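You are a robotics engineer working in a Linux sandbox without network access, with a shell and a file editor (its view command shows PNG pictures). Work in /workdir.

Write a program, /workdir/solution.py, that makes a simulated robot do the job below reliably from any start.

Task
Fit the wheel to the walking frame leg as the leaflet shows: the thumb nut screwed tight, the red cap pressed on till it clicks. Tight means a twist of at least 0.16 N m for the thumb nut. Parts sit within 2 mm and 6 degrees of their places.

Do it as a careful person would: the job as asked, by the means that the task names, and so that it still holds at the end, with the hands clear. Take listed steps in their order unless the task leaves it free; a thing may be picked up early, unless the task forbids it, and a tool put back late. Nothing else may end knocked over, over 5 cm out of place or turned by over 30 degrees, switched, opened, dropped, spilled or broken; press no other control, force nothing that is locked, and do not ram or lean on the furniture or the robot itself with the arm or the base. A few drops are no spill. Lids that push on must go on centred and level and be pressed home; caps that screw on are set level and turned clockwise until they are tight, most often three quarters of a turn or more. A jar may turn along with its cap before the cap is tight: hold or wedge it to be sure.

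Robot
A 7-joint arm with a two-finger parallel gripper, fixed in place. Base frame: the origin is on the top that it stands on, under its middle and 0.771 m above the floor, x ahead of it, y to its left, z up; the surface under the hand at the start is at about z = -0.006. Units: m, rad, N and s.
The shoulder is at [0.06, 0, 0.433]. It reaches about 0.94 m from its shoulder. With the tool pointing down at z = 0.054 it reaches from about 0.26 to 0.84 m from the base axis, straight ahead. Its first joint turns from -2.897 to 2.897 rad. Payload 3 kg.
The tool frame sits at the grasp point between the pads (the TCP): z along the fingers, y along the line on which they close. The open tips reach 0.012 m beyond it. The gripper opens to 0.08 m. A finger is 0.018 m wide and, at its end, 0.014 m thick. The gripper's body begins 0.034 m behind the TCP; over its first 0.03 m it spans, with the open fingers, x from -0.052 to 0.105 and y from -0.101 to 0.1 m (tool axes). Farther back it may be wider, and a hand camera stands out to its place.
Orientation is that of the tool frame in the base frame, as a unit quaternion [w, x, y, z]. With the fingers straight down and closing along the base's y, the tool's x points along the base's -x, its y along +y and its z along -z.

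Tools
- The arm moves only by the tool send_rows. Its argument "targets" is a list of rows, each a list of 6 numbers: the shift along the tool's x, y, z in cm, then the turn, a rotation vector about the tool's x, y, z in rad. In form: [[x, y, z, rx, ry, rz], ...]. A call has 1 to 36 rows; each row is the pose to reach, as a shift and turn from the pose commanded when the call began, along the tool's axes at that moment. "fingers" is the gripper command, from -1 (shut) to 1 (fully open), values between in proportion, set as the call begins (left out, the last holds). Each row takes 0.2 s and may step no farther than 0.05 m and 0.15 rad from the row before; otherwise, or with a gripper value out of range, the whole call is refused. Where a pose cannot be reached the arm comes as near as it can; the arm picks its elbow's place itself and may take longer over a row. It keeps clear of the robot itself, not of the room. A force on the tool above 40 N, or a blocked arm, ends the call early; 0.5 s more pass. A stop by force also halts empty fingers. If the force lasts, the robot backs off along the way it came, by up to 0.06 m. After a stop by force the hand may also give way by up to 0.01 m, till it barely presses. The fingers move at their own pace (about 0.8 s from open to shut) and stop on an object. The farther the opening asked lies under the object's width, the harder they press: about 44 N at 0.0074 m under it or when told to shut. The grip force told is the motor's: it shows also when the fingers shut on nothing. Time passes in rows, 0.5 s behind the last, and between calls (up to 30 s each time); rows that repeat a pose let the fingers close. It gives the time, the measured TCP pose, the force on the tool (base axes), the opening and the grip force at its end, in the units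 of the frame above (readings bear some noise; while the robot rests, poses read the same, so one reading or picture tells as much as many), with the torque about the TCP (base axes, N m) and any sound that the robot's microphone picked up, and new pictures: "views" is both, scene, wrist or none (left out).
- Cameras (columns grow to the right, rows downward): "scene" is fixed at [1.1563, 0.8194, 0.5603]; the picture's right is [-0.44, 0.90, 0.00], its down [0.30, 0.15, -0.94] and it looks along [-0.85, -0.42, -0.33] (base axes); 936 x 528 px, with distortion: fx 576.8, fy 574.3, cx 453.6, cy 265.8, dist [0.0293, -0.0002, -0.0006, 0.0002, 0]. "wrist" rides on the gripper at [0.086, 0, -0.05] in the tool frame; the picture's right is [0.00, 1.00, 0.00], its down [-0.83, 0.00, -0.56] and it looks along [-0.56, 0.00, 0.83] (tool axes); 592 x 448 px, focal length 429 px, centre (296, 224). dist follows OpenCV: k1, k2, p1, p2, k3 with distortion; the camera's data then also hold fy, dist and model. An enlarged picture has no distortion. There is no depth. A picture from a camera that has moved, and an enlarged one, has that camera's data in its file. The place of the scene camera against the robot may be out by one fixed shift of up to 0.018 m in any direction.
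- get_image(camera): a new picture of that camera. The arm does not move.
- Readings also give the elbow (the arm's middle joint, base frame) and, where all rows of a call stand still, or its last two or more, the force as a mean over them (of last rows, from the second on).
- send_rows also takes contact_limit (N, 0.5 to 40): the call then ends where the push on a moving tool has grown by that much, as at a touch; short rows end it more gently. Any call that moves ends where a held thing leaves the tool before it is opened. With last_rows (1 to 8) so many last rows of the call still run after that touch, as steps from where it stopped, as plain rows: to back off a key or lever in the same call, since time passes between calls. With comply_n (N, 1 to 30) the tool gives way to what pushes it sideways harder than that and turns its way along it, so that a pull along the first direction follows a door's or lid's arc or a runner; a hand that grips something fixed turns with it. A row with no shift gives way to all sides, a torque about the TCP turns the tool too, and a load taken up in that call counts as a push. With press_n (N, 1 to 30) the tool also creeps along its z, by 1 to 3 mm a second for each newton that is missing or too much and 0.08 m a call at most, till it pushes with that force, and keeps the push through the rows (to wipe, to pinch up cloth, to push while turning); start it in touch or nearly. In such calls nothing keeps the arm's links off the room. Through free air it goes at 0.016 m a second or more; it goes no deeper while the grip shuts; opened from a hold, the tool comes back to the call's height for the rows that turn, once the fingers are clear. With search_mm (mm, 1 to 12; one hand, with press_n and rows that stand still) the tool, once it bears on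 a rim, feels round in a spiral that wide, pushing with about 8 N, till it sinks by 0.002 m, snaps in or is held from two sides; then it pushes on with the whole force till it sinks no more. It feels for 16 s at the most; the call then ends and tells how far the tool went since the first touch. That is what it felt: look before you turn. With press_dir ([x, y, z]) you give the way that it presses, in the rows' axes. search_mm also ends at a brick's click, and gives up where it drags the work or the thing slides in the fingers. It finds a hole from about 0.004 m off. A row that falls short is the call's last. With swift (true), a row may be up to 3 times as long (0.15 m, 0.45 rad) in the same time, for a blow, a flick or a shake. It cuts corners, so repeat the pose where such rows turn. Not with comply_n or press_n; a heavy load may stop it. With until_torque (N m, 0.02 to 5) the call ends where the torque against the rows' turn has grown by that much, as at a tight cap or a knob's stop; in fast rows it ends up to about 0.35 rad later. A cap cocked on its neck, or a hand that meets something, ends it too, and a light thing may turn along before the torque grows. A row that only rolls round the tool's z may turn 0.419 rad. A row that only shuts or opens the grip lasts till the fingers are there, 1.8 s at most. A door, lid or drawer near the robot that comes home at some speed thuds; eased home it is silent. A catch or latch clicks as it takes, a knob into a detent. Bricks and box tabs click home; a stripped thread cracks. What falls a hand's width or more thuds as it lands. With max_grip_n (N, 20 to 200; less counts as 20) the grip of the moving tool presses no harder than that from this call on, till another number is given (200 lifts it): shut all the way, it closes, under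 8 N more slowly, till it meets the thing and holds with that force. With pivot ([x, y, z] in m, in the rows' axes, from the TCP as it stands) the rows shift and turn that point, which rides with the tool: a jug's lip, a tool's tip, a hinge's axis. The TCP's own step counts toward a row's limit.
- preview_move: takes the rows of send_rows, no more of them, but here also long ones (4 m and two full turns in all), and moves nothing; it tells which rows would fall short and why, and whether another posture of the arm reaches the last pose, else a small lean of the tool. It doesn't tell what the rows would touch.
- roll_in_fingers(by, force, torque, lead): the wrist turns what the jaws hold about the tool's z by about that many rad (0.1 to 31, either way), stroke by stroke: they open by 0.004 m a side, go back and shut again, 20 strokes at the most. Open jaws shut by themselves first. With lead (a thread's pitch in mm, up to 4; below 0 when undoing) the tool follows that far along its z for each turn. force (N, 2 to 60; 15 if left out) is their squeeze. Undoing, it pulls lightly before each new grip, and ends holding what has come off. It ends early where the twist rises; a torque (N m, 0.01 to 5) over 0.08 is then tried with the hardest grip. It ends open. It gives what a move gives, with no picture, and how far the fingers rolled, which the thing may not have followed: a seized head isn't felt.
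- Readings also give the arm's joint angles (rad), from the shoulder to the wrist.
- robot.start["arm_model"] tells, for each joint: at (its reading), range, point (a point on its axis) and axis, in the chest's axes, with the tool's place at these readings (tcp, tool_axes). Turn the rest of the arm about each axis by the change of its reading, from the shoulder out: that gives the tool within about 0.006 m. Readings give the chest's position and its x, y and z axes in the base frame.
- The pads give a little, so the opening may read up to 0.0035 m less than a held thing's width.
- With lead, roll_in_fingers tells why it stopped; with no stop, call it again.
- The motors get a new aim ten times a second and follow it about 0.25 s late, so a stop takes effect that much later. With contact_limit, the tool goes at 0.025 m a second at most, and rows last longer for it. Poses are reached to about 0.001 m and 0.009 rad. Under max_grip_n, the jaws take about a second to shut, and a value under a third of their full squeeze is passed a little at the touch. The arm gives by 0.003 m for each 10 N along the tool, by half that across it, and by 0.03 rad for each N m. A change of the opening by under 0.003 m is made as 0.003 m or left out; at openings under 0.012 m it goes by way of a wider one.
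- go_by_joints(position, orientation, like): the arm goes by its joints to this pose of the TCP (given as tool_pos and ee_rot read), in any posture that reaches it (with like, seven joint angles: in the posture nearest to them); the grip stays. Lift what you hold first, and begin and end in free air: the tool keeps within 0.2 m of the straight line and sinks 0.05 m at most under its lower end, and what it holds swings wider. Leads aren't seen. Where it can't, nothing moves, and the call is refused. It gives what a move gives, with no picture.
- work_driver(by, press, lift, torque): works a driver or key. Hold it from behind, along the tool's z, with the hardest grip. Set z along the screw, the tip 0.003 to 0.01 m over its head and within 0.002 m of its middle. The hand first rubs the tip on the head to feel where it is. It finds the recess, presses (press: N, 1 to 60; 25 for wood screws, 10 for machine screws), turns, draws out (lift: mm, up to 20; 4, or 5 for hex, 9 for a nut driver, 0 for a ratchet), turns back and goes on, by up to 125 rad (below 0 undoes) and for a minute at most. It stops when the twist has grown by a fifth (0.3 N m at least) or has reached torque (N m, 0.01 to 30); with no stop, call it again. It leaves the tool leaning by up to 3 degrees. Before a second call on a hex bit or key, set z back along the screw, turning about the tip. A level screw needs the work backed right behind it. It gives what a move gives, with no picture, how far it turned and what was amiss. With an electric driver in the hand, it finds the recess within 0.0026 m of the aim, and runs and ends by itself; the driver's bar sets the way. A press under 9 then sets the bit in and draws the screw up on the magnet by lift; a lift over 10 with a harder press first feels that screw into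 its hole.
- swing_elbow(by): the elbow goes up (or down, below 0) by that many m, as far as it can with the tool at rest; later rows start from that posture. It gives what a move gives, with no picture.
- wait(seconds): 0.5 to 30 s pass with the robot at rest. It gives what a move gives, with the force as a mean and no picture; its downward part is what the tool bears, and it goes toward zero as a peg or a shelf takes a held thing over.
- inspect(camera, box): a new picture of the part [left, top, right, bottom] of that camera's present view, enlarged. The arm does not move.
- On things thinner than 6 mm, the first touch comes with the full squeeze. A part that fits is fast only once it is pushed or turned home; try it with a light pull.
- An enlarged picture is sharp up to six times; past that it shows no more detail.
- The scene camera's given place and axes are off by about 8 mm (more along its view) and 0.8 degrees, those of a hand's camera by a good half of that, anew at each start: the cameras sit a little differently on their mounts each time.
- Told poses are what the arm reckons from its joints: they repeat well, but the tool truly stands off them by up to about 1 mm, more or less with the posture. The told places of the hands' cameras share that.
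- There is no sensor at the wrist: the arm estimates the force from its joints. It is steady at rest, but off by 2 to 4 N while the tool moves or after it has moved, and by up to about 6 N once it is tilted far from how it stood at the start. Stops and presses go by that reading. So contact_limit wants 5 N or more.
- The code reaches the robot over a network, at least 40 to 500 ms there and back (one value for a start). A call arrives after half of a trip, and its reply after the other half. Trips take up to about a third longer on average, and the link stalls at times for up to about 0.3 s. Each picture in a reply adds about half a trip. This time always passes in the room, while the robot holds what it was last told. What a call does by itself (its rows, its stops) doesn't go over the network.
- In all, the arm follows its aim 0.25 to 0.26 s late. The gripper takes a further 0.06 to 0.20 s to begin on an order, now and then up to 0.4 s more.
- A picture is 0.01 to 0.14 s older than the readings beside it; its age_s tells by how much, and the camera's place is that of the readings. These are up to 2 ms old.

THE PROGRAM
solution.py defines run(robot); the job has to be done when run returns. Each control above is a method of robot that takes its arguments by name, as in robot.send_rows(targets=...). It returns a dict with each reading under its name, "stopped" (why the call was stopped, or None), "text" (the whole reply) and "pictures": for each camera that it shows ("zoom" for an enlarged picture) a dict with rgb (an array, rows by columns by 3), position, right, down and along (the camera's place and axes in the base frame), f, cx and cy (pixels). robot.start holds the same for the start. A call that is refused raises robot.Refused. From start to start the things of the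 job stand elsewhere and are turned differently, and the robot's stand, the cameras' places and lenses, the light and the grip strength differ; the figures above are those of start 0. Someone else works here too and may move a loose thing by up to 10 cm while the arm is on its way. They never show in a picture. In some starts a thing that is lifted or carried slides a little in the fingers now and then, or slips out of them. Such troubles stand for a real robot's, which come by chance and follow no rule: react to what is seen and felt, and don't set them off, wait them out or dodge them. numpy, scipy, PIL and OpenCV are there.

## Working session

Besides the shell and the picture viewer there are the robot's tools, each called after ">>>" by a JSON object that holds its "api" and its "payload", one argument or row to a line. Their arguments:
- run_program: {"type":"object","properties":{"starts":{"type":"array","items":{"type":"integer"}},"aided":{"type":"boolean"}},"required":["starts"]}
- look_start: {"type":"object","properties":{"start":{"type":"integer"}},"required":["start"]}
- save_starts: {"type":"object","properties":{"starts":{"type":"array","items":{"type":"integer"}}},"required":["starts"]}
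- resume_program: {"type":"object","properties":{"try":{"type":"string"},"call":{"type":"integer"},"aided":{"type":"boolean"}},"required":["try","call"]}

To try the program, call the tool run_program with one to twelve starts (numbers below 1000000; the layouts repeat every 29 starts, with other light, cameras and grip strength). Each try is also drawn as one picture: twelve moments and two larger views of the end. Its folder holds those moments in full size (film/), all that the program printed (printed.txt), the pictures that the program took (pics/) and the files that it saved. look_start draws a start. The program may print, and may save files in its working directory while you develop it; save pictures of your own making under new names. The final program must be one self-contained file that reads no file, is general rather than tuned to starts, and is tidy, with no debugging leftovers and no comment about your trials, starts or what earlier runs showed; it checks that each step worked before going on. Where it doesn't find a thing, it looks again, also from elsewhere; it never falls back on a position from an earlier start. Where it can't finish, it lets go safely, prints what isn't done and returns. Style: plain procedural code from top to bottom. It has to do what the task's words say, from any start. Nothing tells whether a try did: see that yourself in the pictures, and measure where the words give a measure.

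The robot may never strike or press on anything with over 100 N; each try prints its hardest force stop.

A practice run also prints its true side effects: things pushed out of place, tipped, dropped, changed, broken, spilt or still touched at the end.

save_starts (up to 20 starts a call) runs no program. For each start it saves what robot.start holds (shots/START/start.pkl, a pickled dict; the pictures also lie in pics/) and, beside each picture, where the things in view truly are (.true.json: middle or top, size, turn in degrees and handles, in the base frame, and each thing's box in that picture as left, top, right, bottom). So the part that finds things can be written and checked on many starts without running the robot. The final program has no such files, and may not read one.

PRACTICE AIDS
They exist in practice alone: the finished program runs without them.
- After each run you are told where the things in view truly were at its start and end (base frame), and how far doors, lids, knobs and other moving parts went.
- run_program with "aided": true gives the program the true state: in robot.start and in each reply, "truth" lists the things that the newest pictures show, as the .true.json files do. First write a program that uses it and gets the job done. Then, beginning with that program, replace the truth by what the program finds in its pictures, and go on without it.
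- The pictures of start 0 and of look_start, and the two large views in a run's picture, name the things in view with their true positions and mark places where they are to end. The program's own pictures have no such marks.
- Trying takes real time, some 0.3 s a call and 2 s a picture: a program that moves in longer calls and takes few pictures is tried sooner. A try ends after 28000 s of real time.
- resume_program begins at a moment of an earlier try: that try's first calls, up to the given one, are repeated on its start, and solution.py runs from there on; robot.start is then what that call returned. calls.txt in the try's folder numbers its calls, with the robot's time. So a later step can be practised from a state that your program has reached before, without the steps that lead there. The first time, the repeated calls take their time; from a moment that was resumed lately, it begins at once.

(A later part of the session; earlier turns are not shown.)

```bash
cd /workdir && cat src/d_plan.py src/e_look.py
```

```text
# ----------------------------------------------------------------- planning

def box(low, high):
    low, high = np.array(low) * MM, np.array(high) * MM
    return (low + high) / 2, (high - low) / 2


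# The hand without its fingers, in the tool's axes: palm, body, wrist, side block, camera, bracket.
HAND_BOXES = [box((-22, -102, -70), (22, 102, -34)), box((-32, -102, -110), (32, 102, -70)),
              box((-50, -50, -220), (50, 50, -110)), box((-52, -17, -85), (-20, 17, -45)),
              box((72, -22, -90), (112, 22, -48)), box((20, -20, -100), (85, 20, -70))]
CORNERS = np.array([(x, y, z) for x in (-1, 1) for y in (-1, 1) for z in (-1, 1)])


def rim_points(thing):
    rings = [heading(np.linspace(0, 2 * np.pi, int(8 + 0.7 * radius), endpoint=False)) * radius + UP * height
             for radius, height in SHAPES[thing["kind"]]["rims"]]
    return thing["p"] + KIT["scale"] * MM * np.vstack(rings) @ thing["R"].T


def lattice(xs, ys, zs):
    return np.stack(np.meshgrid(xs, ys, zs), -1).reshape(-1, 3)


def obstacles(things):
    """Points on the leg in its jig, on the axle, on the robot's own stand and on these things."""
    leg = np.vstack([lattice(np.arange(-282, 41, 10.0), np.linspace(-27.5, 27.5, 5), [-79]),
                     lattice([-4, 4], [-4, 4], np.arange(-70, 1, 10.0))])
    plate = np.vstack([lattice([0.15], np.linspace(-0.13, 0.22, 25), [0.06, 0.1]),
                       lattice(np.linspace(-0.1, 0.15, 18), [-0.13, 0.22], [0.06, 0.1])])
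    column = MODEL["shoulder"] * [1, 1, 0] + np.vstack([0.1 * heading(np.linspace(-2, 2, 16)) + UP * z
                                                        for z in np.arange(0.12, 0.4, 0.03)])
    leg = KIT["axle"]["p"] + KIT["scale"] * MM * leg @ KIT["leg_axes"].T
    return np.vstack([leg, plate, column] + [rim_points(thing) for thing in things])


def floor_under(points):
    inside = np.all(np.abs(on_mat(points)[:, :2]) < KIT["mat_half"] - MM, 1)
    return KIT["mat_z"] - MAT_THICKNESS * ~inside


def crowding(path, R, opening, points):
    """How near a hand on this path comes to things, as a cost; infinite if it would touch one.
    What stands well beside the mat is not known, so reaching out there costs too."""
    local = (points[np.linalg.norm(points - path[0], axis=1) < 0.33] - path[:, None]) @ R
    gaps = [(np.abs(local - middle) - half).max(-1).min(initial=1) for middle, half in finger_boxes(opening) + HAND_BOXES]
    corners = on_mat(path[0] + np.vstack([middle + CORNERS * half for middle, half in HAND_BOXES]) @ R.T)
    fingers, rest = min(gaps[:4]), min(*gaps[4:], corners[:, 2].min() - 0.004)
    if fingers < 1.5 * MM or rest < 4 * MM:
        return np.inf
    beside = np.abs(corners[:, 1]).max() - KIT["mat_half"][1] - 0.06
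    return max(0, 1 - fingers / 0.006) + max(0, 1 - rest / 0.014) + max(0, beside / 0.03)


def short_cut(p, R):
    """Whether a pose is so near, and the way there so open, that the hand need not rise first."""
    near = np.linalg.norm(p - ARM["p"]) < 0.2 and abs(wrist_roll(p, R) - wrist_roll(ARM["p"], ARM["R"])) < 0.6
    if not (near and KIT["calibrated"]) or min(p[2], ARM["p"][2]) < KIT["mat_z"] + 0.04:
        return False
    path, points = np.linspace(p, ARM["p"], 12), obstacles(KIT["loose"] + KIT["fitted"])
    wide = KIT["held"] is not None and KIT["held"]["kind"] == "wheel"
    return not wide and all(crowding(path, axes, ARM["width"], points + UP * 0.008) < 0.5 for axes in (R, ARM["R"]))


def way_out(p, direction, length):
    """The path that draws back from p, and goes on from there to travel height."""
    ready = p + direction * length
    return np.vstack([np.linspace(p, ready, 4), np.linspace(ready, lifted(ready), 6)[1:]])


def cheapest(options, opening, points, avoid=()):
    """The best of these (cost, path, R) that is clear and in reach, or None. Those to avoid cost more."""
    middle, present = MODEL["range"][6].mean(), wrist_roll(ARM["p"], ARM["R"])
    priced = []
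    for cost, path, R in options:
        roll = wrist_roll(path[0], R)
        cost += 0.06 * abs(roll - present) + 0.03 * (roll - middle) ** 2
        priced.append((cost + 2 * sum(np.trace(R.T @ other) > 2.8 for other in avoid), path, R))
    best = None
    for cost, path, R in sorted(priced, key=lambda option: option[0]):
        if best and cost > best["cost"]:
            break
        cost += crowding(path, R, opening, points)
        if cost < (best["cost"] if best else np.inf) and all(posture(path[k], R) is not None for k in (-1, 3, 0)):
            best = {"cost": cost, "p": path[0], "ready": path[3], "R": R}
    return best


def open_for(kind):
    return 2 * size(kind, "radius") + 0.009 if kind != "wheel" else 0.048 * KIT["scale"]


def plan_grasp(part, others, avoid=()):
    """A way to take a part by its sides, as deep and as square as its surroundings allow."""
    kind, axis = part["kind"], part["R"][:, 2]
    lowest = floor_under(rim_points(part)).min() + size(kind, "height") / 2
    middle = part["p"] + UP * max(0, lowest - part["p"][2])
    opening, points = open_for(kind), obstacles(others)
    ends = lattice([-0.009, 0.009], np.outer([-1, 1], opening / 2 + np.array([-0.004, 0.014])).ravel(), [TIP])
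    options = []
    for yaw in np.arctan2(axis[1], axis[0]) + np.arange(24) * np.pi / 12:
        for lean in np.arange(-6, 7) * 0.15:
            R = swing(UP, axis) @ hand(yaw, lean)
            inset = np.clip(0.014 * lean, -0.005, 0.005)
            shallow = (0.009 - abs(inset)) * abs(np.sin(lean))
            p = middle + axis * (size(kind, "tips") + shallow) - R @ [-inset, 0, TIP]
            tips = p + ends @ R.T
            rise = max(0, (floor_under(tips) + 0.5 * MM - tips[:, 2]).max())
            hold = size(kind, "height") / 2 - size(kind, "tips") - shallow - rise
            if hold > 2.2 * MM:
                path = way_out(p + axis * rise, -R[:, 2], 0.045)
                eye = wrist_view(path[3], R)["p"]
                sight = np.linspace(middle, eye, 14)[2:]
                hidden = np.linalg.norm(points[:, None] - sight, axis=2).min() < 0.009
                options.append((abs(lean) + max(0, 6.5 - hold / MM) * 0.6 + 100 * rise + 1.5 * hidden, path, R))
    return cheapest(options, opening, points, avoid)


def upright(R, middle):
    """The pose, near to R, in which the held part stands upright with its middle there."""
    R = swing(R @ KIT["held"]["R"][:, 2], UP) @ R
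    return middle - R @ KIT["held"]["p"], R


def plan_upright(middles, points, avoid=()):
    """A way to lower the held part, upright, to one of these places; the nearer the better."""
    level = swing(KIT["held"]["R"][:, 2], -UP)
    poses = [upright(hand(yaw) @ level, middle) for middle in middles
             for yaw in yaw_of(ARM["R"]) + np.arange(24) * np.pi / 12]
    options = [(3 * np.linalg.norm(p - ARM["p"]) + 0.2 * turned_from(R), way_out(p, UP, 0.04), R) for p, R in poses]
    return cheapest(options, open_for(KIT["held"]["kind"]), points, avoid)


def around_axle():
    """The obstacles, but for the axle and what sits close round it."""
    points = obstacles(KIT["loose"] + KIT["fitted"])
    return points[np.linalg.norm((points - KIT["axle"]["p"])[:, :2], axis=1) > 0.03]


def plan_touch(point, lean, opening):
    """A way to bring the fingertips' lowest edge straight down along the axle, to a point."""
    turned = [hand(yaw, lean) for yaw in yaw_of(ARM["R"]) + np.arange(24) * np.pi / 12]
    rise = KIT["axle"]["p"][2] + 0.02 - point[2]
    plan = cheapest([(0, way_out(point - R @ lowest_edge(lean), UP, rise), R) for R in turned], opening, around_axle())
    if plan is None:
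        raise Trouble("the hand finds no room at the axle")
    return plan


def lowest_edge(lean):
    return np.array([-0.009 * np.sign(lean), 0, TIP])


def on_axle(height):
    """The point of the axle at a height in mm of the drawing."""
    return KIT["axle"]["p"] + UP * height * KIT["scale"] * MM


def free_places(radius):
    """Open places on the mat, well away from the axle and from the other parts; those near the hand first."""
    half_length, half_width = KIT["mat_half"] - radius - 0.008
    points = obstacles(KIT["loose"])
    places = [from_mat(along, across) for along in np.linspace(-half_length, half_length, 30)
              for across in np.linspace(-half_width, half_width, 10)]
    places = [p for p in places if 0.3 < bearing_of(p)[1] < 0.76
              and np.linalg.norm((p - KIT["axle"]["p"])[:2]) > 0.14
              and np.linalg.norm((points - p)[:, :2], axis=1).min() > radius + 0.02]
    return sorted(places, key=lambda p: np.linalg.norm(p - ARM["p"]))


# ------------------------------------------------------------------ looking

TILTS = [np.zeros(3)] + [heading(k * np.pi / 4) * tilt for tilt in (0.17, 0.33) for k in range(8)]


def fit_lying(view, kind, p, window):
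    """Fits a part that lies on the counter near p."""
    guess = body(kind, p)
    depths = np.arange(-1, 2) * 0.02 if KIT["calibrated"] else np.arange(-3, 4) * 0.03
    prior = guess, np.array([window, window, 0.005 if KIT["calibrated"] else 0.03]), 0.25
    part = best_fit(view, variants(view, guess, depths, TILTS), window, prior)
    return {**part, "view": view} if part["support"] > GOOD_FIT else None


def missing(kind):
    return KIT["to_fit"].count(kind) - [part["kind"] for part in KIT["loose"]].count(kind)


def taken(point):
    return any(np.linalg.norm((part["p"] - point)[:2]) < size(part["kind"], "radius") + 0.006 for part in KIT["loose"])


def go_and_see(robot, point, distance, yaw):
    """Holds the wrist camera over a point, as steeply as the arm's reach allows."""
    for extra in (0, 0.6, -0.6):
        for lean in (0.6, 0.45, 0.75, 0.3, 0.15, 0.0):
            R = hand(yaw + extra, lean)
            p = seeing(point, R, distance)
            if posture(p, R) is not None and posture(lifted(p), R) is not None:
                if travel(robot, p, R):
                    return True
                break
    return False


def scan(robot, keen):
    """Takes a picture, and a closer one of each spot in it that may be a part not yet found."""
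    view = wide_picture(robot)
    for kind in [kind for kind in MARKS if missing(kind) > 0]:
        spotted = [point for score, point in spots(view, kind) if keen or score > 2 * MARKS[kind][-1]]
        for point in [point for point in spotted if not taken(point)][:4 if keen else 2]:
            if missing(kind) > 0 and not taken(point):
                close = close_picture(robot, point, size(kind, "radius") + 0.016)
                part = fit_lying(close, kind, point - UP * size(kind, "height") * 0.3, 0.008)
                if part and not taken(part["p"]):
                    KIT["loose"].append(part)
    return view


def toward_robot():
    return np.arctan2(-KIT["mat_axes"][1, 0], -KIT["mat_axes"][0, 0])


def search(robot, places=()):
    """Looks for the missing parts: at these places first, then along the mat and beside it."""
    stops = [(place, 0.3, turned) for place in places for turned in (0, -1.6, 1.6)]
    stops += [(from_mat(along, across), distance, turned)
              for across, distance, turned in ((0, 0.36, 0), (-0.1, 0.33, 0.5), (0.1, 0.4, -0.5))
              for along in (-0.18, 0.02, 0.24)]
    for point, distance, turned in stops:
        if not any(missing(kind) > 0 for kind in KIT["to_fit"]):
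            return
        if go_and_see(robot, point, distance, toward_robot() + turned):
            scan(robot, True)
    lost = sorted({kind for kind in KIT["to_fit"] if missing(kind) > 0})
    if lost:
        raise Trouble("not found: " + ", ".join(lost))


def survey(robot):
    """Finds the mat with the scene camera, then the parts with the wrist camera. Returns its pictures."""
    scene = robot.start["pictures"]["scene"]
    move(robot, ARM["p"] + UP * max(0.34 - ARM["p"][2], 0.01))
    for angle in (0.8, -1.6, 0.8, 0.0):
        if find_mat([as_view(scene)], np.zeros(3), 1.0, 0.0):
            break
        move(robot, turn(UP * angle) @ ARM["p"], turn(UP * angle) @ ARM["R"])
        scene = robot.get_image(camera="scene")["pictures"]["scene"]
    else:
        raise Trouble("the mat was not found")
    views = [scan(robot, False) for along in (0.0, -0.2, 0.24)
             if go_and_see(robot, from_mat(along, 0), 0.39, toward_robot())]
    find_mat(views, KIT["mat_middle"], 0.5, KIT["mat_z"])
    search(robot)
    return views


def fit_axle(view, guess, window, height_spread):
    depths = np.arange(-5, 6) * 0.03 if height_spread > 0.003 else [0]
    prior = guess, np.array([window, window, height_spread]), 0.01
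    return best_fit(view, variants(view, guess, depths, TILTS[:1]), window, prior)


def find_axle(robot, views):
    """The axle stands on the leg's black end block. Returns pictures of its tip from three sides."""
    blocks = sorted([(score, point, view) for view in views for score, point in spots(view, "axle")
                     if np.all(np.abs(on_mat(point)[:2]) < KIT["mat_half"] - 0.02) and not taken(point)],
                    key=lambda block: 4 * np.linalg.norm(on_mat(block[1])[:2]) - block[0])
    for _, point, wide in blocks[:5]:
        axle, sightings = body("axle", point + UP * 0.08), []
        for turned in (0.9, 0.0, -0.9, -1.8, 1.8):
            R = hand(toward_robot() + turned)
            if len(sightings) < 3 and travel(robot, seeing(axle["p"], R, 0.15), R):
                view = close_picture(robot, axle["p"], 0.03)
                fit = fit_axle(view, axle, 0.018, 0.02)
                if fit["support"] > GOOD_FIT:
                    axle = body("axle", fit["p"])
                    sightings.append((view, fit))
                elif not sightings and turned == 0.0:
                    break
        if len(sightings) == 3:
            sides = point + np.outer([1, -1], KIT["mat_axes"][:, 0])[:, None] * np.arange(0.04, 0.14, 0.004)[:, None]
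            greens = (laid_out(wide, sides)[0] @ [-1, 1, 0]).mean(1)
            KIT.update(axle=axle, leg_axes=KIT["mat_axes"] @ turn(UP * np.pi * (greens[0] < greens[1])))
            return sightings
    raise Trouble("the axle was not found")


def carried_over(view, thing):
    """Puts a picture right by the present calibration, and with it a body that was fitted to it."""
    p, R = view["p"], view["R"]
    view.update(corrected(*view["told"], MODEL["fix"]))
    local = (thing["p"] - p) @ R * KIT["scale"] / thing["scale"]
    return {**thing, "p": view["p"] + view["R"] @ local, "R": view["R"] @ R.T @ thing["R"], "scale": KIT["scale"]}


def calibrate_on(robot, part):
    """Sees one part from six poses. Only the camera's true mount and the kit's true scale fit them all."""
    toward = bearing_of(part["p"])[0] + np.pi
    points = obstacles(KIT["loose"])
    views, matches = [], []
    for turned, lean, offset in ((1.5, 0.0, (0, 0, 90)), (1.5, 0.3, (40, 80, 160)), (0.0, 0.45, (-10, 0, 90)),
                                 (0.0, -0.15, (30, -70, 150)), (-1.5, 0.0, (0, 0, 90)), (-1.5, 0.3, (40, -30, 110))):
        options = []
        for more_turn, more_lean, back in lattice([-0.4, 0, 0.4], [-0.3, -0.15, 0, 0.15], [0, 20, 40]):
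            R = hand(toward + turned + more_turn, lean + more_lean)
            p = part["p"] - R @ (np.array(offset) + UP * back) * MM
            options.append((abs(more_turn) + 2 * abs(more_lean) + back / 40, way_out(p, UP, 0.01), R))
        plan = cheapest(options, FULL_OPENING, np.vstack([points, points + UP * 0.015]))
        if plan and travel(robot, plan["p"], plan["R"]):
            view = close_picture(robot, part["p"], size(part["kind"], "radius") + 0.018)
            fit = fit_lying(view, part["kind"], part["p"], 0.018)
            if fit:
                part = {**fit, "R": swing(UP, fit["R"][:, 2])}
                views.append(view)
                matches.append(match(view, refine([view], part, (part, 0.01, 0.3)), 0.3))
    if len(views) < 5:
        return False
    prior = body(part["kind"], part["p"]), 0.03, 0.3
    for reach in (6.0, 1.0, 0.6, 0.4):
        part = solve(matches, part, prior, reach / 2, calibrate=True)
        for view in views:
            view.update(corrected(*view["told"], MODEL["fix"]))
        matches = [match(view, part, min(reach, 1.0)) for view in views]
    fits = [refine([view], part, (part, 0.003, 0.3)) for view in views]
    misses = [np.linalg.norm(np.cross(fit["p"] - part["p"], unit(part["p"] - view["p"]))) for view, fit in zip(views, fits)]
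    if max(misses) < 0.6 * MM and min(fit["support"] for fit in fits) > 0.45:
        return True
    MODEL["fix"], KIT["scale"] = np.zeros(6), 1.0
    return False


def measure_kit(robot):
    """Finds everything, calibrates the wrist camera, and puts all the places right by it."""
    views = survey(robot)
    sightings = find_axle(robot, views)
    KIT["mat_z"] = KIT["axle"]["p"][2] - size("axle", "height")
    targets = [part for kind in ("washer", "cap", "spacer", "bearing") for part in KIT["loose"] if part["kind"] == kind]
    if not any(calibrate_on(robot, part) for part in targets):
        raise Trouble("the wrist camera could not be calibrated")
    tips = [carried_over(view, fit) for view, fit in sightings]
    guess = body("axle", np.median([tip["p"] for tip in tips], 0))
    matches = [match(view, tip, 0.3) for (view, _), tip in zip(sightings, tips)]
    KIT["axle"] = body("axle", solve(matches, guess, (guess, 0.01, 0.005), 2.0)["p"])
    KIT.update(calibrated=True, mat_z=KIT["axle"]["p"][2] - size("axle", "height"))
    KIT["loose"] = [carried_over(part["view"], part) for part in KIT["loose"]]
    for view in views:
        view.update(corrected(*view["told"], MODEL["fix"]))
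    find_mat(views, KIT["mat_middle"], 0.5, KIT["mat_z"])


def look_at_axle(robot, R, row=None):
    """Measures anew where the axle's tip is, since the leg has some play in its jig."""
    for distance, turned in ((0.14, 0.0), (0.15, 0.5), (0.13, -0.5), (0.14, 1.2)):
        axes = turn(UP * turned) @ R
        if travel(robot, seeing(KIT["axle"]["p"], axes, distance, row), axes):
            view = close_picture(robot, KIT["axle"]["p"] - UP * 0.005, 0.016 + 0.01 * abs(turned))
            guess = body("cap", KIT["axle"]["p"]) if KIT["capped"] else KIT["axle"]
            fit = fit_axle(view, guess, 0.006 + 0.01 * abs(turned), 0.003 if KIT["capped"] else 0.2 * MM)
            if fit["support"] > 0.45:
                KIT["axle"]["p"][:2] = fit["p"][:2]
                return True
        elif KIT["held"] and not holding():
            return False
    raise Trouble("the axle's tip was not seen")


def height_on_axle(robot, kind, seat):
    """How far over its seat a part is seen on the axle, or None if it isn't there."""
    for turned in (0.0, 1.0, -2.0):
        look_at_axle(robot, hand(yaw_of(ARM["R"]) + turned))
        middle = on_axle(seat / 2)
        view = close_picture(robot, middle, size(kind, "radius") + 0.006 - seat * 0.3 * MM)
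        guesses = [guess for height in np.arange(seat - 2, 10, 2.0)
                   for guess in variants(view, body(kind, on_axle(height)), [0], TILTS[:1])]
        fit = best_fit(view, guesses, 1.5 * MM, (body(kind, middle), np.array([0.5 * MM, 0.5 * MM, 0.1]), 0.03))
        if fit["support"] > 0.45 and np.linalg.norm((fit["p"] - middle)[:2]) < 0.004:
            return fit["p"][2] - on_axle(seat)[2]
    return None


def holding():
    return KIT["held"] is not None and ARM["width"] > 0.75 * (open_for(KIT["held"]["kind"]) - 0.01)


def look_in_hand(robot):
    """Measures how the part sits in the fingers. False if it isn't seen there."""
    kind, p, R = KIT["held"]["kind"], ARM["p"], ARM["R"]
    guess = body(kind, p + R @ KIT["held"]["p"], R @ KIT["held"]["R"])
    view = close_picture(robot, guess["p"], size(kind, "radius") + 0.006)
    for spread in (1, 3):
        turns = [R[:, 1] * angle for angle in np.arange(-2 * spread, 2 * spread + 1) * 0.13]
        guesses = variants(view, guess, np.arange(-spread, spread + 1) * 0.025, turns)
        fit = best_fit(view, guesses, 0.004 * spread, (guess, 0.004 * spread, 0.3 * spread))
        if fit["support"] > GOOD_FIT:
            break
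    if fit["support"] < 0.45:
        return False
    KIT["held"] = body(kind, (fit["p"] - p) @ R, R.T @ fit["R"])
    return True
```

```bash
cd /workdir && cat src/f_task.py src/dev.py
```

```text
# ----------------------------------------------------------------- handling

def other_than(part):
    return [other for other in KIT["loose"] if other is not part]


def lost(robot, place):
    """A part is not where it was: finds it again."""
    KIT["held"] = None
    set_jaws(robot, FULL_OPENING)
    search(robot, [place * [1, 1, 0] + UP * KIT["mat_z"]])


def reach_for(robot, part, avoid):
    """Brings the open hand up to a part and looks at it there. Returns the part as seen and the grasp."""
    for _ in range(5):
        plan = plan_grasp(part, other_than(part) + KIT["fitted"], avoid)
        if plan is None:
            raise Trouble(f"the hand finds no room to take the {part['kind']}")
        near = np.linalg.norm(plan["ready"] - ARM["p"]) < 0.012 and turned_from(plan["R"]) < 0.3
        if not (move(robot, plan["ready"], plan["R"], rest=1) if near else travel(robot, plan["ready"], plan["R"])):
            avoid.append(plan["R"])
            continue
        view = close_picture(robot, part["p"], size(part["kind"], "radius") + 0.012)
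        seen = fit_lying(view, part["kind"], part["p"], 0.012)
        KIT["loose"] = other_than(part) + ([seen] if seen else [])
        if seen is None:
            lost(robot, part["p"])
            avoid.append(plan["R"])
            break
        if alike(seen, part, 1.5 * MM, 0.05):
            plan.update(p=plan["p"] + seen["p"] - part["p"], ready=plan["ready"] + seen["p"] - part["p"])
            settle(robot, plan["ready"], plan["R"], 1.2 * MM)
            return seen, plan
        part = seen
    return part, None


def pick(robot, part, avoid):
    """One try at taking a part. True if it hangs in the fingers and has been measured there."""
    kind = part["kind"]
    set_jaws(robot, open_for(kind))
    part, plan = reach_for(robot, part, avoid)
    if plan is None:
        return False
    if not feel(robot, plan["p"], 7, plan["R"]) and np.linalg.norm(plan["p"] - ARM["p"]) > 1.5 * MM:
        avoid.append(plan["R"])
        move(robot, plan["ready"])
        return False
    set_jaws(robot, 0)
    KIT["loose"] = other_than(part)
    KIT["held"] = body(kind, (part["p"] - ARM["p"]) @ ARM["R"], ARM["R"].T @ part["R"])
    move(robot, ARM["p"] + part["R"][:, 2] * 0.006, step=0.003)
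    move(robot, plan["ready"] + UP * 0.004, step=0.015)
    if holding() and look_in_hand(robot):
        return True
    avoid.append(plan["R"])
    if holding():
        feel(robot, plan["p"] + UP * MM, 7)
        set_jaws(robot, open_for(kind))
        move(robot, plan["ready"])
    lost(robot, part["p"])
    return False


def put_down(robot):
    """Stands the held part on an open place of the mat."""
    kind, avoid = KIT["held"]["kind"], []
    middles = [place + UP * size(kind, "height") / 2 for place in free_places(size(kind, "radius"))[:30]]
    for _ in range(3):
        plan = plan_upright(middles, obstacles(KIT["loose"] + KIT["fitted"]), avoid)
        if plan is None:
            break
        middle = plan["p"] + plan["R"] @ KIT["held"]["p"]
        arrived = travel(robot, plan["ready"], plan["R"])
        if not holding():
            return lost(robot, ARM["p"])
        if arrived:
            look_in_hand(robot)
            p, R = upright(ARM["R"], middle)
            feel(robot, p - UP * 0.002, 5, R)
            KIT["loose"].append(body(kind, middle))
            set_jaws(robot, open_for(kind))
            KIT["held"] = None
            move(robot, ARM["p"] + UP * 0.045, step=0.015)
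            return None
        avoid.append(plan["R"])
    raise Trouble(f"there is no free place for the {kind}")


def grasp_cost(part, fitted):
    plan = plan_grasp(part, other_than(part) + fitted)
    return plan["cost"] if plan else np.inf


def clear_way_for_wheel(robot, seat):
    """Moves the parts that the fitted wheel would cover, or keep the hand from."""
    wheel, avoid = body("wheel", on_axle(seat)), []
    for _ in range(12):
        covered = [part for part in KIT["loose"] if part["kind"] != "wheel"
                   and grasp_cost(part, [wheel]) > min(grasp_cost(part, []), 3) + 0.6]
        if not covered:
            return
        if pick(robot, covered[0], avoid):
            put_down(robot)
            avoid = []
    raise Trouble("parts still lie where the wheel would cover them")


# ----------------------------------------------------------------- assembly

def hover(robot, avoid):
    """Brings the held part, upright, to just over the axle's tip. False if that did not work."""
    kind = KIT["held"]["kind"]
    plan = plan_upright([KIT["axle"]["p"] - UP * 0.03], around_axle(), avoid)
    if plan is None or not look_at_axle(robot, plan["R"], 65 if kind == "wheel" else None):
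        return False
    avoid.append(plan["R"])
    for _ in range(4):
        p, R = upright(ARM["R"], KIT["axle"]["p"] + UP * (size(kind, "height") / 2 + 0.005))
        if np.linalg.norm(p - ARM["p"]) < 1.5 * MM and turned_from(R) < 0.04:
            settle(robot, p, R)
            return True
        move(robot, p, R, step=0.012, rest=1)
        if not (holding() and look_in_hand(robot)):
            break
    return False


def slide_on(robot, seat, early):
    """Slides the held part down the axle as far as the hand can follow. True if it is on.
    Where it catches on the tip, it is lifted and tried a little to the side."""
    kind, tip = KIT["held"]["kind"], KIT["axle"]["p"]
    end, R = upright(ARM["R"], on_axle(seat + early))
    end[2] += max(0, (end - tip) @ R[:, 2] - PALM + 0.005) / -R[2, 2]

    def depth():
        return tip[2] - (ARM["p"] + ARM["R"] @ KIT["held"]["p"])[2] + size(kind, "height") / 2

    for x, y in ((0, 0), (1.5, 0), (-1.5, 0), (0, 1.3), (0, -1.3)):
        p = end + hand(yaw_of(R)) @ [x * MM, y * MM, 0]
        settle(robot, np.r_[p[:2], ARM["p"][2]], R, 0.7 * MM)
        if not feel(robot, p, 6, R) and holding() and kind != "nut" and depth() > (12 if kind == "wheel" else 1.6) * MM:
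            push(robot, p, R, 30)
        if not holding():
            return False
        if depth() > min(size(kind, "height") * 0.8, 0.005 if kind == "cap" else 1):
            return True
        move(robot, ARM["p"] + UP * (depth() + 0.004), R, step=0.005)
    return False


def withdraw(robot):
    """Draws the hand straight up, off the axle."""
    move(robot, ARM["p"] + UP * max(KIT["axle"]["p"][2] + 0.035 - ARM["p"][2], 0.01), step=0.015)


def put_on_axle(robot, kind, seat, early):
    """One try at threading the held part. It ends on the axle or, failing that, loose on the counter."""
    avoid = []
    for _ in range(3):
        if hover(robot, avoid) and slide_on(robot, seat, early):
            set_jaws(robot, open_for(kind))
            KIT.update(held=None, capped=kind == "cap")
            withdraw(robot)
            return True
        if not holding():
            lost(robot, ARM["p"])
            return False
    put_down(robot)
    return False


def press_home(robot, kind, seat, over, force):
    """Pushes a part down the axle with the fingertips. Far down, the hand leans so that its palm passes the tip."""
    top = seat + SHAPES[kind]["height"] / 2
    lean = 0.82 if top < -38 else 0.0
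    opening = {"wheel": 0.026, "cap": 0.0}.get(kind, 2 * size("axle", "radius") + 0.004)
    plan = plan_touch(on_axle(top), lean, opening)
    set_jaws(robot, opening)
    look_at_axle(robot, plan["R"])
    R = plan["R"]
    seated = on_axle(top) - R @ lowest_edge(lean)
    ready = seated + UP * (max(-top * KIT["scale"] * MM, over) + 0.01)
    move(robot, ready, R, step=0.015)
    if feel(robot, seated + UP * (over + 0.002), 8, R):
        push(robot, seated - UP * 0.003, R, force)
    move(robot, ready, R, step=0.015)


def screw_down(robot, seat, over):
    """Turns the nut clockwise. True if it ends so tight that a fresh grip meets the full torque at once."""
    set_jaws(robot, open_for("nut") + 0.004)
    R = hand(bearing_of(KIT["axle"]["p"])[0] + np.pi - MODEL["range"][6].mean())
    look_at_axle(robot, R)
    p = on_axle(seat - 1) + UP * (over + TIP)
    move(robot, p + UP * 0.03, R, step=0.015)
    settle(robot, p + UP * 0.03, R)
    tight = False
    if feel(robot, p, 7, R):
        for _ in range(6):
            read(robot.roll_in_fingers(by=31, lead=1.5, torque=0.3))
            resisted = "torque asked for" in ARM["text"]
            tight = resisted and abs(float(ARM["text"].partition("fingers rolled:")[2].split()[0])) < 0.3
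            if tight or ARM["stopped"] and not resisted:
                break
            move(robot, np.r_[p[:2], ARM["p"][2]])
    withdraw(robot)
    return tight


def drive_home(robot, kind, seat):
    """Sees a threaded part to its seat. False if it turns out not to be on the axle."""
    tight = False
    for attempt in range(5):
        over = height_on_axle(robot, kind, seat)
        if over is None:
            return False
        fast = {"nut": tight, "cap": "snap" in ARM["heard"]}.get(kind, over < MM or attempt > 1)
        if fast and over < (2.5 if kind == "cap" else 1.8) * MM:
            KIT["fitted"].append(body(kind, on_axle(seat) + UP * over))
            return True
        if kind == "nut":
            tight = screw_down(robot, seat, over)
        else:
            press_home(robot, kind, seat, over, 34 if attempt else 30)
    raise Trouble(f"the {kind} is on the axle but not home")


def poor_hold():
    """Whether the part hangs by its very top, or too askew to be measured and pushed well."""
    kind, middle, axis = KIT["held"]["kind"], KIT["held"]["p"], KIT["held"]["R"][:, 2]
    hold = TIP - middle[2] + size(kind, "height") / 2
    return kind != "wheel" and (hold < min(4.5 * MM, size(kind, "height") / 2) or angle_between(axis, -UP) > 0.22)


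def fit_part(robot, kind, seat, early):
    avoid, regrasped = [], False
    for _ in range(10):
        if kind == "wheel":
            clear_way_for_wheel(robot, seat)
        part = min((part for part in KIT["loose"] if part["kind"] == kind),
                   key=lambda part: np.linalg.norm(part["p"] - KIT["axle"]["p"]))
        if not pick(robot, part, avoid):
            continue
        ARM["heard"] = ""
        if not regrasped and poor_hold():
            put_down(robot)
            regrasped = True
        elif put_on_axle(robot, kind, seat, early):
            if drive_home(robot, kind, seat):
                return
            lost(robot, KIT["axle"]["p"])
        avoid = []
    raise Trouble(f"the {kind} did not get onto the axle")


def let_go(robot):
    """Puts down whatever is held and lifts the open hand clear."""
    try:
        if holding():
            put_down(robot)
    except Trouble:
        feel(robot, ARM["p"] * [1, 1, 0] + UP * KIT["mat_z"], 5)
    set_jaws(robot, max(ARM["width"] + 0.01, 0.03))
    move(robot, ARM["p"] + UP * max(KIT["mat_z"] + 0.22 - ARM["p"][2], 0.01), step=0.02)


def run(robot):
    wake(robot)
    KIT.clear()
    KIT.update(scale=1.0, mat_z=0.0, calibrated=False, capped=False, held=None, loose=[], fitted=[],
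               to_fit=[kind for kind, _, _ in STEPS])
    try:
        measure_kit(robot)
        for kind, seat, early in STEPS:
            fit_part(robot, kind, seat, early)
            KIT["to_fit"].remove(kind)
        print("Done: the wheel is fitted, the nut is tight and the cap has clicked on.")
    except (Trouble, robot.Refused) as trouble:
        print(f"Not done: {trouble}. Still to fit: {', '.join(KIT['to_fit'])}.")
    let_go(robot)


# ---- development logger
import pickle as _pk, time as _tm, os as _os, traceback as _tb, sys as _sys
np.set_printoptions(precision=4, suppress=True, linewidth=200)
_OUT = open('out.txt', 'w'); _LOG = []; _TAG = ['']; _TRUTH = {}
_NAMES = {'axle spacer':'spacer','ball bearing':'bearing','frame wheel':'wheel','thick washer':'washer','thumb nut':'nut','axle cap':'cap'}
def say(*a): print(*a, file=_OUT, flush=True)
def _who(k=2, n=4):
    fr = _sys._getframe(k); st = []
    while fr and fr.f_code.co_name != 'run' and len(st) < 12:
        if fr.f_code.co_name not in ('g', '<genexpr>', '<listcomp>'): st.append(fr.f_code.co_name)
        fr = fr.f_back
    return '<'.join(st[:n])
def _true(kind, p):
    T = _TRUTH.get('now') or []
    if kind == 'axle':
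        c = []
        for t in T:
            if t['name'] == 'walking frame leg':
                u = heading(np.radians(t['yaw'])); a = np.array(t['centre']) + u * (t['size'][0] / 2 - t['size'][1] / 2); a[2] = t['foot_top_z'][1]; c.append((a, t))
    else:
        c = [(np.array(t['centre']), t) for t in T if _NAMES.get(t['name']) == kind]
    if not c: return ''
    a, t = min(c, key=lambda e: np.linalg.norm(e[0] - p))
    return f"err {np.round((p - a) * 1000, 1).tolist()} truetilt {t['tilt']}"
class Spy:
    def __init__(s, r): s.r = r; s.start = r.start; s.Refused = r.Refused; s.n = 0; s.t0 = _tm.time()
    def __getattr__(s, name):
        def f(**kw):
            s.n += 1
            r = getattr(s.r, name)(**kw)
            who = _who()
            if 'truth' in r and r.get('pictures'): _TRUTH['now'] = r['truth']
            if 'tool_pos' in r:
                skip = ('clock','tool_pos','ee_rot','contact_force','moment','grip_width','gripper_force','joint angles','elbow','chest','joints allow','mean force')
                extra = [l[:110] for l in r['text'].split('\n') if not l.startswith(skip)]
                o = {k: (round(v, 3) if isinstance(v, float) else v) for k, v in kw.items() if k not in ('targets', 'position', 'orientation', 'like')}
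                say(f"  #{s.n} {name[:6]} {who} t={r['clock']} real={_tm.time()-s.t0:.0f}", r['tool_pos'], 'F', r['contact_force'], 'Mz', r['moment'][2], 'q', np.round(r['joint angles'], 2).tolist(), 'w', r['grip_width'], o, ' / '.join(extra))
            for cam, pic in r.get('pictures', {}).items():
                ok, enc = cv2.imencode('.jpg' if _JPG else '.png', pic['rgb'], [cv2.IMWRITE_JPEG_QUALITY, 97, cv2.IMWRITE_JPEG_SAMPLING_FACTOR, cv2.IMWRITE_JPEG_SAMPLING_FACTOR_444] if _JPG else [])
                _LOG.append(dict(n=s.n, tag=_TAG[0] or _who(3), cam=kw.get('camera'), pic={**pic, 'rgb': enc}, p=ARM['p'].copy(), R=ARM['R'].copy(), width=ARM['width'], truth=r.get('truth'), fix=MODEL['fix'].copy(), fits=[]))
                say(f"  #{s.n} picture {len(_LOG)-1} {who}")
            return r
        return f
_JPG = True
_best_fit = best_fit
def best_fit(view, guesses, window, prior):
    t0 = _tm.process_time()
    fit = _best_fit(view, guesses, window, prior)
    if _LOG: _LOG[-1]['fits'].append(dict(fit=dict(fit), guesses=guesses, window=window, prior=prior, scale=KIT['scale']))
    say(f"FIT pic {len(_LOG)-1} {_who(2, 3)} {fit['kind']} sup {fit['support']:.2f} p {fit['p']} tilt {np.degrees(angle_between(fit['R'][:, 2], UP)):.1f} d {np.round((fit['p'] - prior[0]['p']) * 1000, 1).tolist()} {_true(fit['kind'], fit['p'])} cpu {_tm.process_time()-t0:.1f}")
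    return fit
def _show(v):
    if isinstance(v, dict) and 'kind' in v: return f"<{v['kind']} {v['p']}>"
    if isinstance(v, dict) and 'cost' in v: return f"<plan cost {v['cost']:.2f} p {v['p']} yaw {np.degrees(yaw_of(v['R'])):.0f} lean {np.degrees(np.arcsin(v['R'][2, 0])):.0f}>"
    if isinstance(v, tuple): return ' '.join(_show(x) for x in v)
    if isinstance(v, (str, bool, type(None), np.bool_)): return str(v)
    if isinstance(v, (int, float)): return f'{v:.4g}'
    return '.'
def _trace(name):
    f = globals()[name]
    def g(*a, **k):
        say(f">> {name}", *[_show(x) for x in a[1:]])
        r = f(*a, **k)
        say(f"<< {name} = {_show(r)}")
        if name == 'look_in_hand' and r: say('   held', KIT['held']['p'] * 1000, 'axis', KIT['held']['R'][:, 2])
        if name in ('calibrate_on', 'measure_kit'): say('   fix', MODEL['fix'] * 1000, 'scale', KIT['scale'])
        if name == 'measure_kit':
            _TRUTH['now'] = _TRUTH.get('start')
            for t in KIT['loose'] + [KIT['axle']]: say('   part', t['kind'], t['p'], _true(t['kind'], t['p']))
            say('   mat', KIT['mat_middle'], KIT['mat_half'], KIT['mat_z'])
        return r
    globals()[name] = g
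for _n in TRACED if 'TRACED' in globals() else ('survey', 'search', 'find_axle', 'calibrate_on', 'measure_kit', 'height_on_axle', 'look_in_hand', 'lost', 'reach_for', 'pick', 'put_down', 'clear_way_for_wheel', 'hover', 'slide_on', 'put_on_axle', 'press_home', 'carried_twist', 'screw_down', 'drive_home', 'fit_part', 'let_go'):
    if _n in globals(): _trace(_n)
_PLANS = []
_plan_grasp = plan_grasp
def plan_grasp(part, others, avoid=()):
    lite = lambda t: {k: v for k, v in t.items() if k != 'view'}
    r = _plan_grasp(part, others, avoid)
    _PLANS.append(dict(part=lite(part), others=[lite(o) for o in others], avoid=list(avoid), arm=dict(ARM), result=r, pic=len(_LOG), who=_who()))
    return r
_run = run
def run(robot):
    try:
        _TRUTH['start'] = robot.start.get('truth')
        _run(Spy(robot))
    except BaseException:
        say(_tb.format_exc()); raise
    finally:
        _pk.dump(dict(log=_LOG, plans=_PLANS, model=MODEL, kit={k: v for k, v in KIT.items() if k not in ('loose',)}, truth=robot.start.get('truth')), open('log.pkl', 'wb'))
```

```bash
cd /workdir && ls runs && cat rp.py off.py sub.py sm.py sh.sh ov.py t_plan.py tab.py; du -sh runs shots
```

```text
002_start0
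004_start1
005_start1
006_start1
007_start1
008_start1
009_start1
010_start0
010_start11
010_start13
010_start15
011_start0
011_start1
012_start0
012_start1
012_start2
012_start3
013_start0
013_start1
013_start3
013_start4
014_start10
014_start11
014_start15
014_start5
014_start6
014_start7
014_start8
014_start9
# replay helper: exec after setting RUN
EXTRA=('c_spot','d_plan','e_look','f_task')
exec(open('/workdir/off.py').read())
def use(run):
    D=load(run); MODEL.update(D['model']); KIT.clear(); KIT.update(D['kit']); KIT.setdefault('loose',[]); return D
# offline harness
import sys,pickle
for f in ('a_base','shapes','b_fit')+tuple(globals().get('EXTRA',())): exec(compile(open(f'/workdir/src/{f}.py').read(),f,'exec'),globals())
ARM.update(p=np.zeros(3),R=np.eye(3),width=0.08)
from ld import load
from sheet import sheet
np.set_printoptions(precision=3,suppress=True,linewidth=200)
NAMES={'axle spacer':'spacer','ball bearing':'bearing','frame wheel':'wheel','thick washer':'washer','thumb nut':'nut','axle cap':'cap'}
def V(e):
    v=as_view(e['pic']); v['tool']=(e['p'],e['R'],e.get('width',e.get('grip'))); return v
def draw(view,*things):
    im=view['rgb'].copy()
    for t in things:
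        _,px,n=outline(view,t)
        for p in px: cv2.circle(im,tuple((p*16).round().astype(int)),14,(255,255,0) if t['kind'] not in('washer',) else (255,0,255),-1,cv2.LINE_AA,4)
    return im
def truths(T):
    out=[]
    for t in T:
        if t['centre'] not in [o['centre'] for o in out]: out.append(t)
    return out
def tilt(t): return np.degrees(angle_between(t['R'][:,2],UP))
def setfix(v):
    p,R=v['told']; MODEL['fix']=np.r_[R.T@(v['p']-p),rotvec(R.T@v['R'])]
def sub(f,a,b):
    s=open(f'/workdir/src/{f}.py').read(); assert s.count(a)==1,(f,a,s.count(a)); open(f'/workdir/src/{f}.py','w').write(s.replace(a,b))
def cut(f,a,b,new):
    s=open(f'/workdir/src/{f}.py').read(); i=s.index(a); j=s.index(b,i) if b else len(s); open(f'/workdir/src/{f}.py','w').write(s[:i]+new+s[j:])
import sys,glob,re
for f in sorted(glob.glob(f'/workdir/runs/{sys.argv[1]}*/out.txt'),key=lambda s:int(re.search(r'start(\d+)',s)[1])):
    o=[];n='';sup={};stop=0
    for l in open(f):
        l=l.rstrip()
        if l.startswith('  #'):
            n=l.split()[0]
            if 'heard' in l: o.append(n+re.search(r'heard:( \w+)',l)[1].upper())
            if 'left the tool' in l: o.append(n+' LEFT')
            if 'out of reach' in l: o.append(n+' OOR')
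            if 'passed its limit' in l: o.append(n+' FSTOP')
            if 'blocked' in l: o.append(n+' BLOCKED')
            if 'stopped' in l and ('<pick' in l.split()[2] and 'feel' in l.split()[2]): o.append('touch')
            if 'move<slide_on' in l: o.append('peck')
        elif l.startswith('FIT'):
            w=l.split(); k=w[3].split('<')[0][:9]+('@'+w[3].split('<')[1][:4] if w[3].startswith('fit_') else '');s=float(w[6]); sup.setdefault(k,[]).append(s)
            if s<0.56 and 'scan' not in w[3]: o.append(f'low({w[2]} {k} {w[4]} {s})')
        elif l.startswith('>> fit_part'): o.append('| '+l.split()[2][:3]+n)
        elif l.startswith('<< height_on'): v=l.split()[-1]; o.append('h%.1f'%(float(v)*1e3) if v!='None' else 'hNone')
        elif re.match('>> (lost|put_down|press_home|screw_down|stand_up|nudge|calibrate_on)',l): o.append(l.split()[1][:5])
        elif re.match('<< \w+ = False',l): o.append(n+l.split()[1]+'=F')
        elif 'Traceback' in l: o.append('CRASH')
    print(re.search(r'start(\d+)',f)[1]+':',' '.join(o))
#!/bin/bash
# ./sh.sh RUN [from-pattern] : trace without calls ;  ./sh.sh RUN -c FROM TO : calls
f=runs/$1/out.txt
if [ "$2" = "-c" ]; then awk -v a=$3 -v b=$4 '/^  #/{n=substr($1,2)+0} n>=a&&n<=b' $f | sed -E 's/real=[0-9]* //; s/send_r //; s/; the commanded pose.*//; s/: the force on the tool changed by as much as was asked/ TOUCH/; s/contact_limit/lim/' | if [ -n "$5" ]; then cat; else sed -E 's/q \[[^]]*\] //'; fi | cut -c1-250
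else awk -v p="$2" 'p==""||$0~p{on=1} /^  #/{n=$1} on&&!/^  #/{print n, $0}' $f | grep -vE '^[^ ]* (>> (look_in_hand|height_on_axle|reach_for|hover|slide_on|put_on|drive_home)|<< (look_in_hand = True|press_home|fit_part))' | sed -E 's/ cpu [0-9.]*//; s/<(drive_home|fit_part|put_on_axle|measure_kit)//g' | cut -c1-200; fi
# python3 ov.py RUN "idx" cols w : pictures with fitted outlines -> /tmp/s.png
EXTRA=('c_spot','d_plan','e_look')
exec(open('/workdir/off.py').read())
D=load(sys.argv[1]); L=D['log']; MODEL.update(D['model']); KIT.update(D['kit']); KIT['calibrated']=False
idx=[i for i in eval(sys.argv[2]) if i<len(L)]; ims=[]
for i in idx:
    e=L[i]; MODEL['fix']=e['fix']; v=V(e)
    if e['fits']: KIT['scale']=e['fits'][-1]['scale']
    if len(sys.argv)>5: v['rgb']=(255*(v['rgb']/255.)**0.55).astype(np.uint8)
    ims.append(draw(v,*[f['fit'] for f in e['fits'][-1:]]))
sheet(ims,'/tmp/s.png',int(sys.argv[3]),int(sys.argv[4]),[f"{i} {L[i]['tag'][:22]} "+(f"{L[i]['fits'][-1]['fit']['support']:.2f}" if L[i]['fits'] else '') for i in idx])
EXTRA=('c_spot','d_plan')
exec(open('off.py').read())
import time,json
MODEL.update(load('010_start0')['model']); MODEL['fix']=np.zeros(6)
for s in range(20):
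    T=truths(json.load(open(f'shots/{s}/pics/000_scene.true.json'))['things']+json.load(open(f'shots/{s}/pics/000_wrist.true.json'))['things'])
    leg=[t for t in T if t['name']=='walking frame leg'][0]; k=KIT['scale']=leg['size'][0]/.3
    a=np.radians(leg['yaw']); u=heading(a); w=np.cross(UP,u); ax=np.array(leg['centre'])+u*(leg['size'][0]/2-leg['size'][1]/2); ax[2]=leg['foot_top_z'][1]
    A=np.column_stack([u,w,UP]); KIT.update(axle=body('axle',ax),leg_axes=A,mat_axes=A,mat_middle=(ax-w*0.032*k)*[1,1,0],mat_half=np.array([.315,.105])*k,mat_z=leg['foot_top_z'][0],fitted=[])
    ARM.update(p=ax+UP*.06,R=hand(a+np.pi)); P=[]
    for t in T:
        if t['name'] in NAMES:
            m=on_mat(np.array(t['centre'])); d=w*np.sign(m[1]) if abs(m[0])<0.28 else u*np.sign(m[0])
            P.append(body(NAMES[t['name']],t['centre'],turn(np.cross(UP,d)*np.radians(t['tilt']))))
    KIT['loose']=P; out=''; t0=time.time(); wh=body('wheel',on_axle(-49.3))
    for p in P:
        o=[q for q in P if q is not p]; g=plan_grasp(p,o)
        out+=f" {p['kind'][:3]} r{bearing_of(p['p'])[1]:.2f}:"+(f"{g['cost']:.1f}/{np.degrees(np.arcsin(g['R'][:,0]@p['R'][:,2])):.0f}" if g else 'NONE')
        if p['kind'] not in('spacer','wheel'):
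            h=plan_grasp(p,[q for q in o if q['kind'] not in('wheel','spacer')]+[wh])
            if not h or h['cost']>g['cost']+0.6: out+='[stage]'
    pt=plan_touch(on_axle(-60),0.82,0.0135)
    print(s,out,'push',round(np.degrees((yaw_of(pt['R'])-a)%(2*np.pi))),round(pt['cost'],1),'free',len(free_places(ax)),round(time.time()-t0))
import json,pickle,numpy as np,sys
from scipy.spatial.transform import Rotation as Ro
np.set_printoptions(precision=3,suppress=True,linewidth=200)
for s in map(int,sys.argv[1:]):
    T=json.load(open(f'shots/{s}/pics/000_scene.true.json'))['things']
    T2=json.load(open(f'shots/{s}/pics/000_wrist.true.json'))['things']
    st=pickle.load(open(f'shots/{s}/start.pkl','rb'))
    leg=[t for t in T if t['name']=='walking frame leg'][0]
    a=np.radians(leg['yaw']);R=np.array([[np.cos(a),np.sin(a)],[-np.sin(a),np.cos(a)]]);c=np.array(leg['centre'][:2])
    f=lambda p:np.round(R@(np.array(p[:2])-c)*1000).astype(int)
    print(s,'leg',leg['centre'],leg['size'],leg['yaw'],leg['foot_top_z'],'base',f([0,0]),'sh',f([.06,0]),'tcp',f(st['tool_pos']),st['tool_pos'][2],np.array(st['joint angles']))
    out=''
    seen=[]
    for t in T+T2:
        if t['name'] in('axle spacer','ball bearing','frame wheel','thick washer','thumb nut','axle cap','crusher lever','wheel jig') and t['centre'] not in seen:
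            seen.append(t['centre'])
            out+=f" {t['name'].split()[-1][:5]}{f(t['centre'])}"+(f"T{t['tilt']}" if t.get('tilt') else '')+(f"({t['now']})" if 'now' in t else '')
            if t['name']=='frame wheel': out+=f"r={np.hypot(*t['centre'][:2]):.3f}"
    print('   ',out)
593M	runs
132M	shots
```

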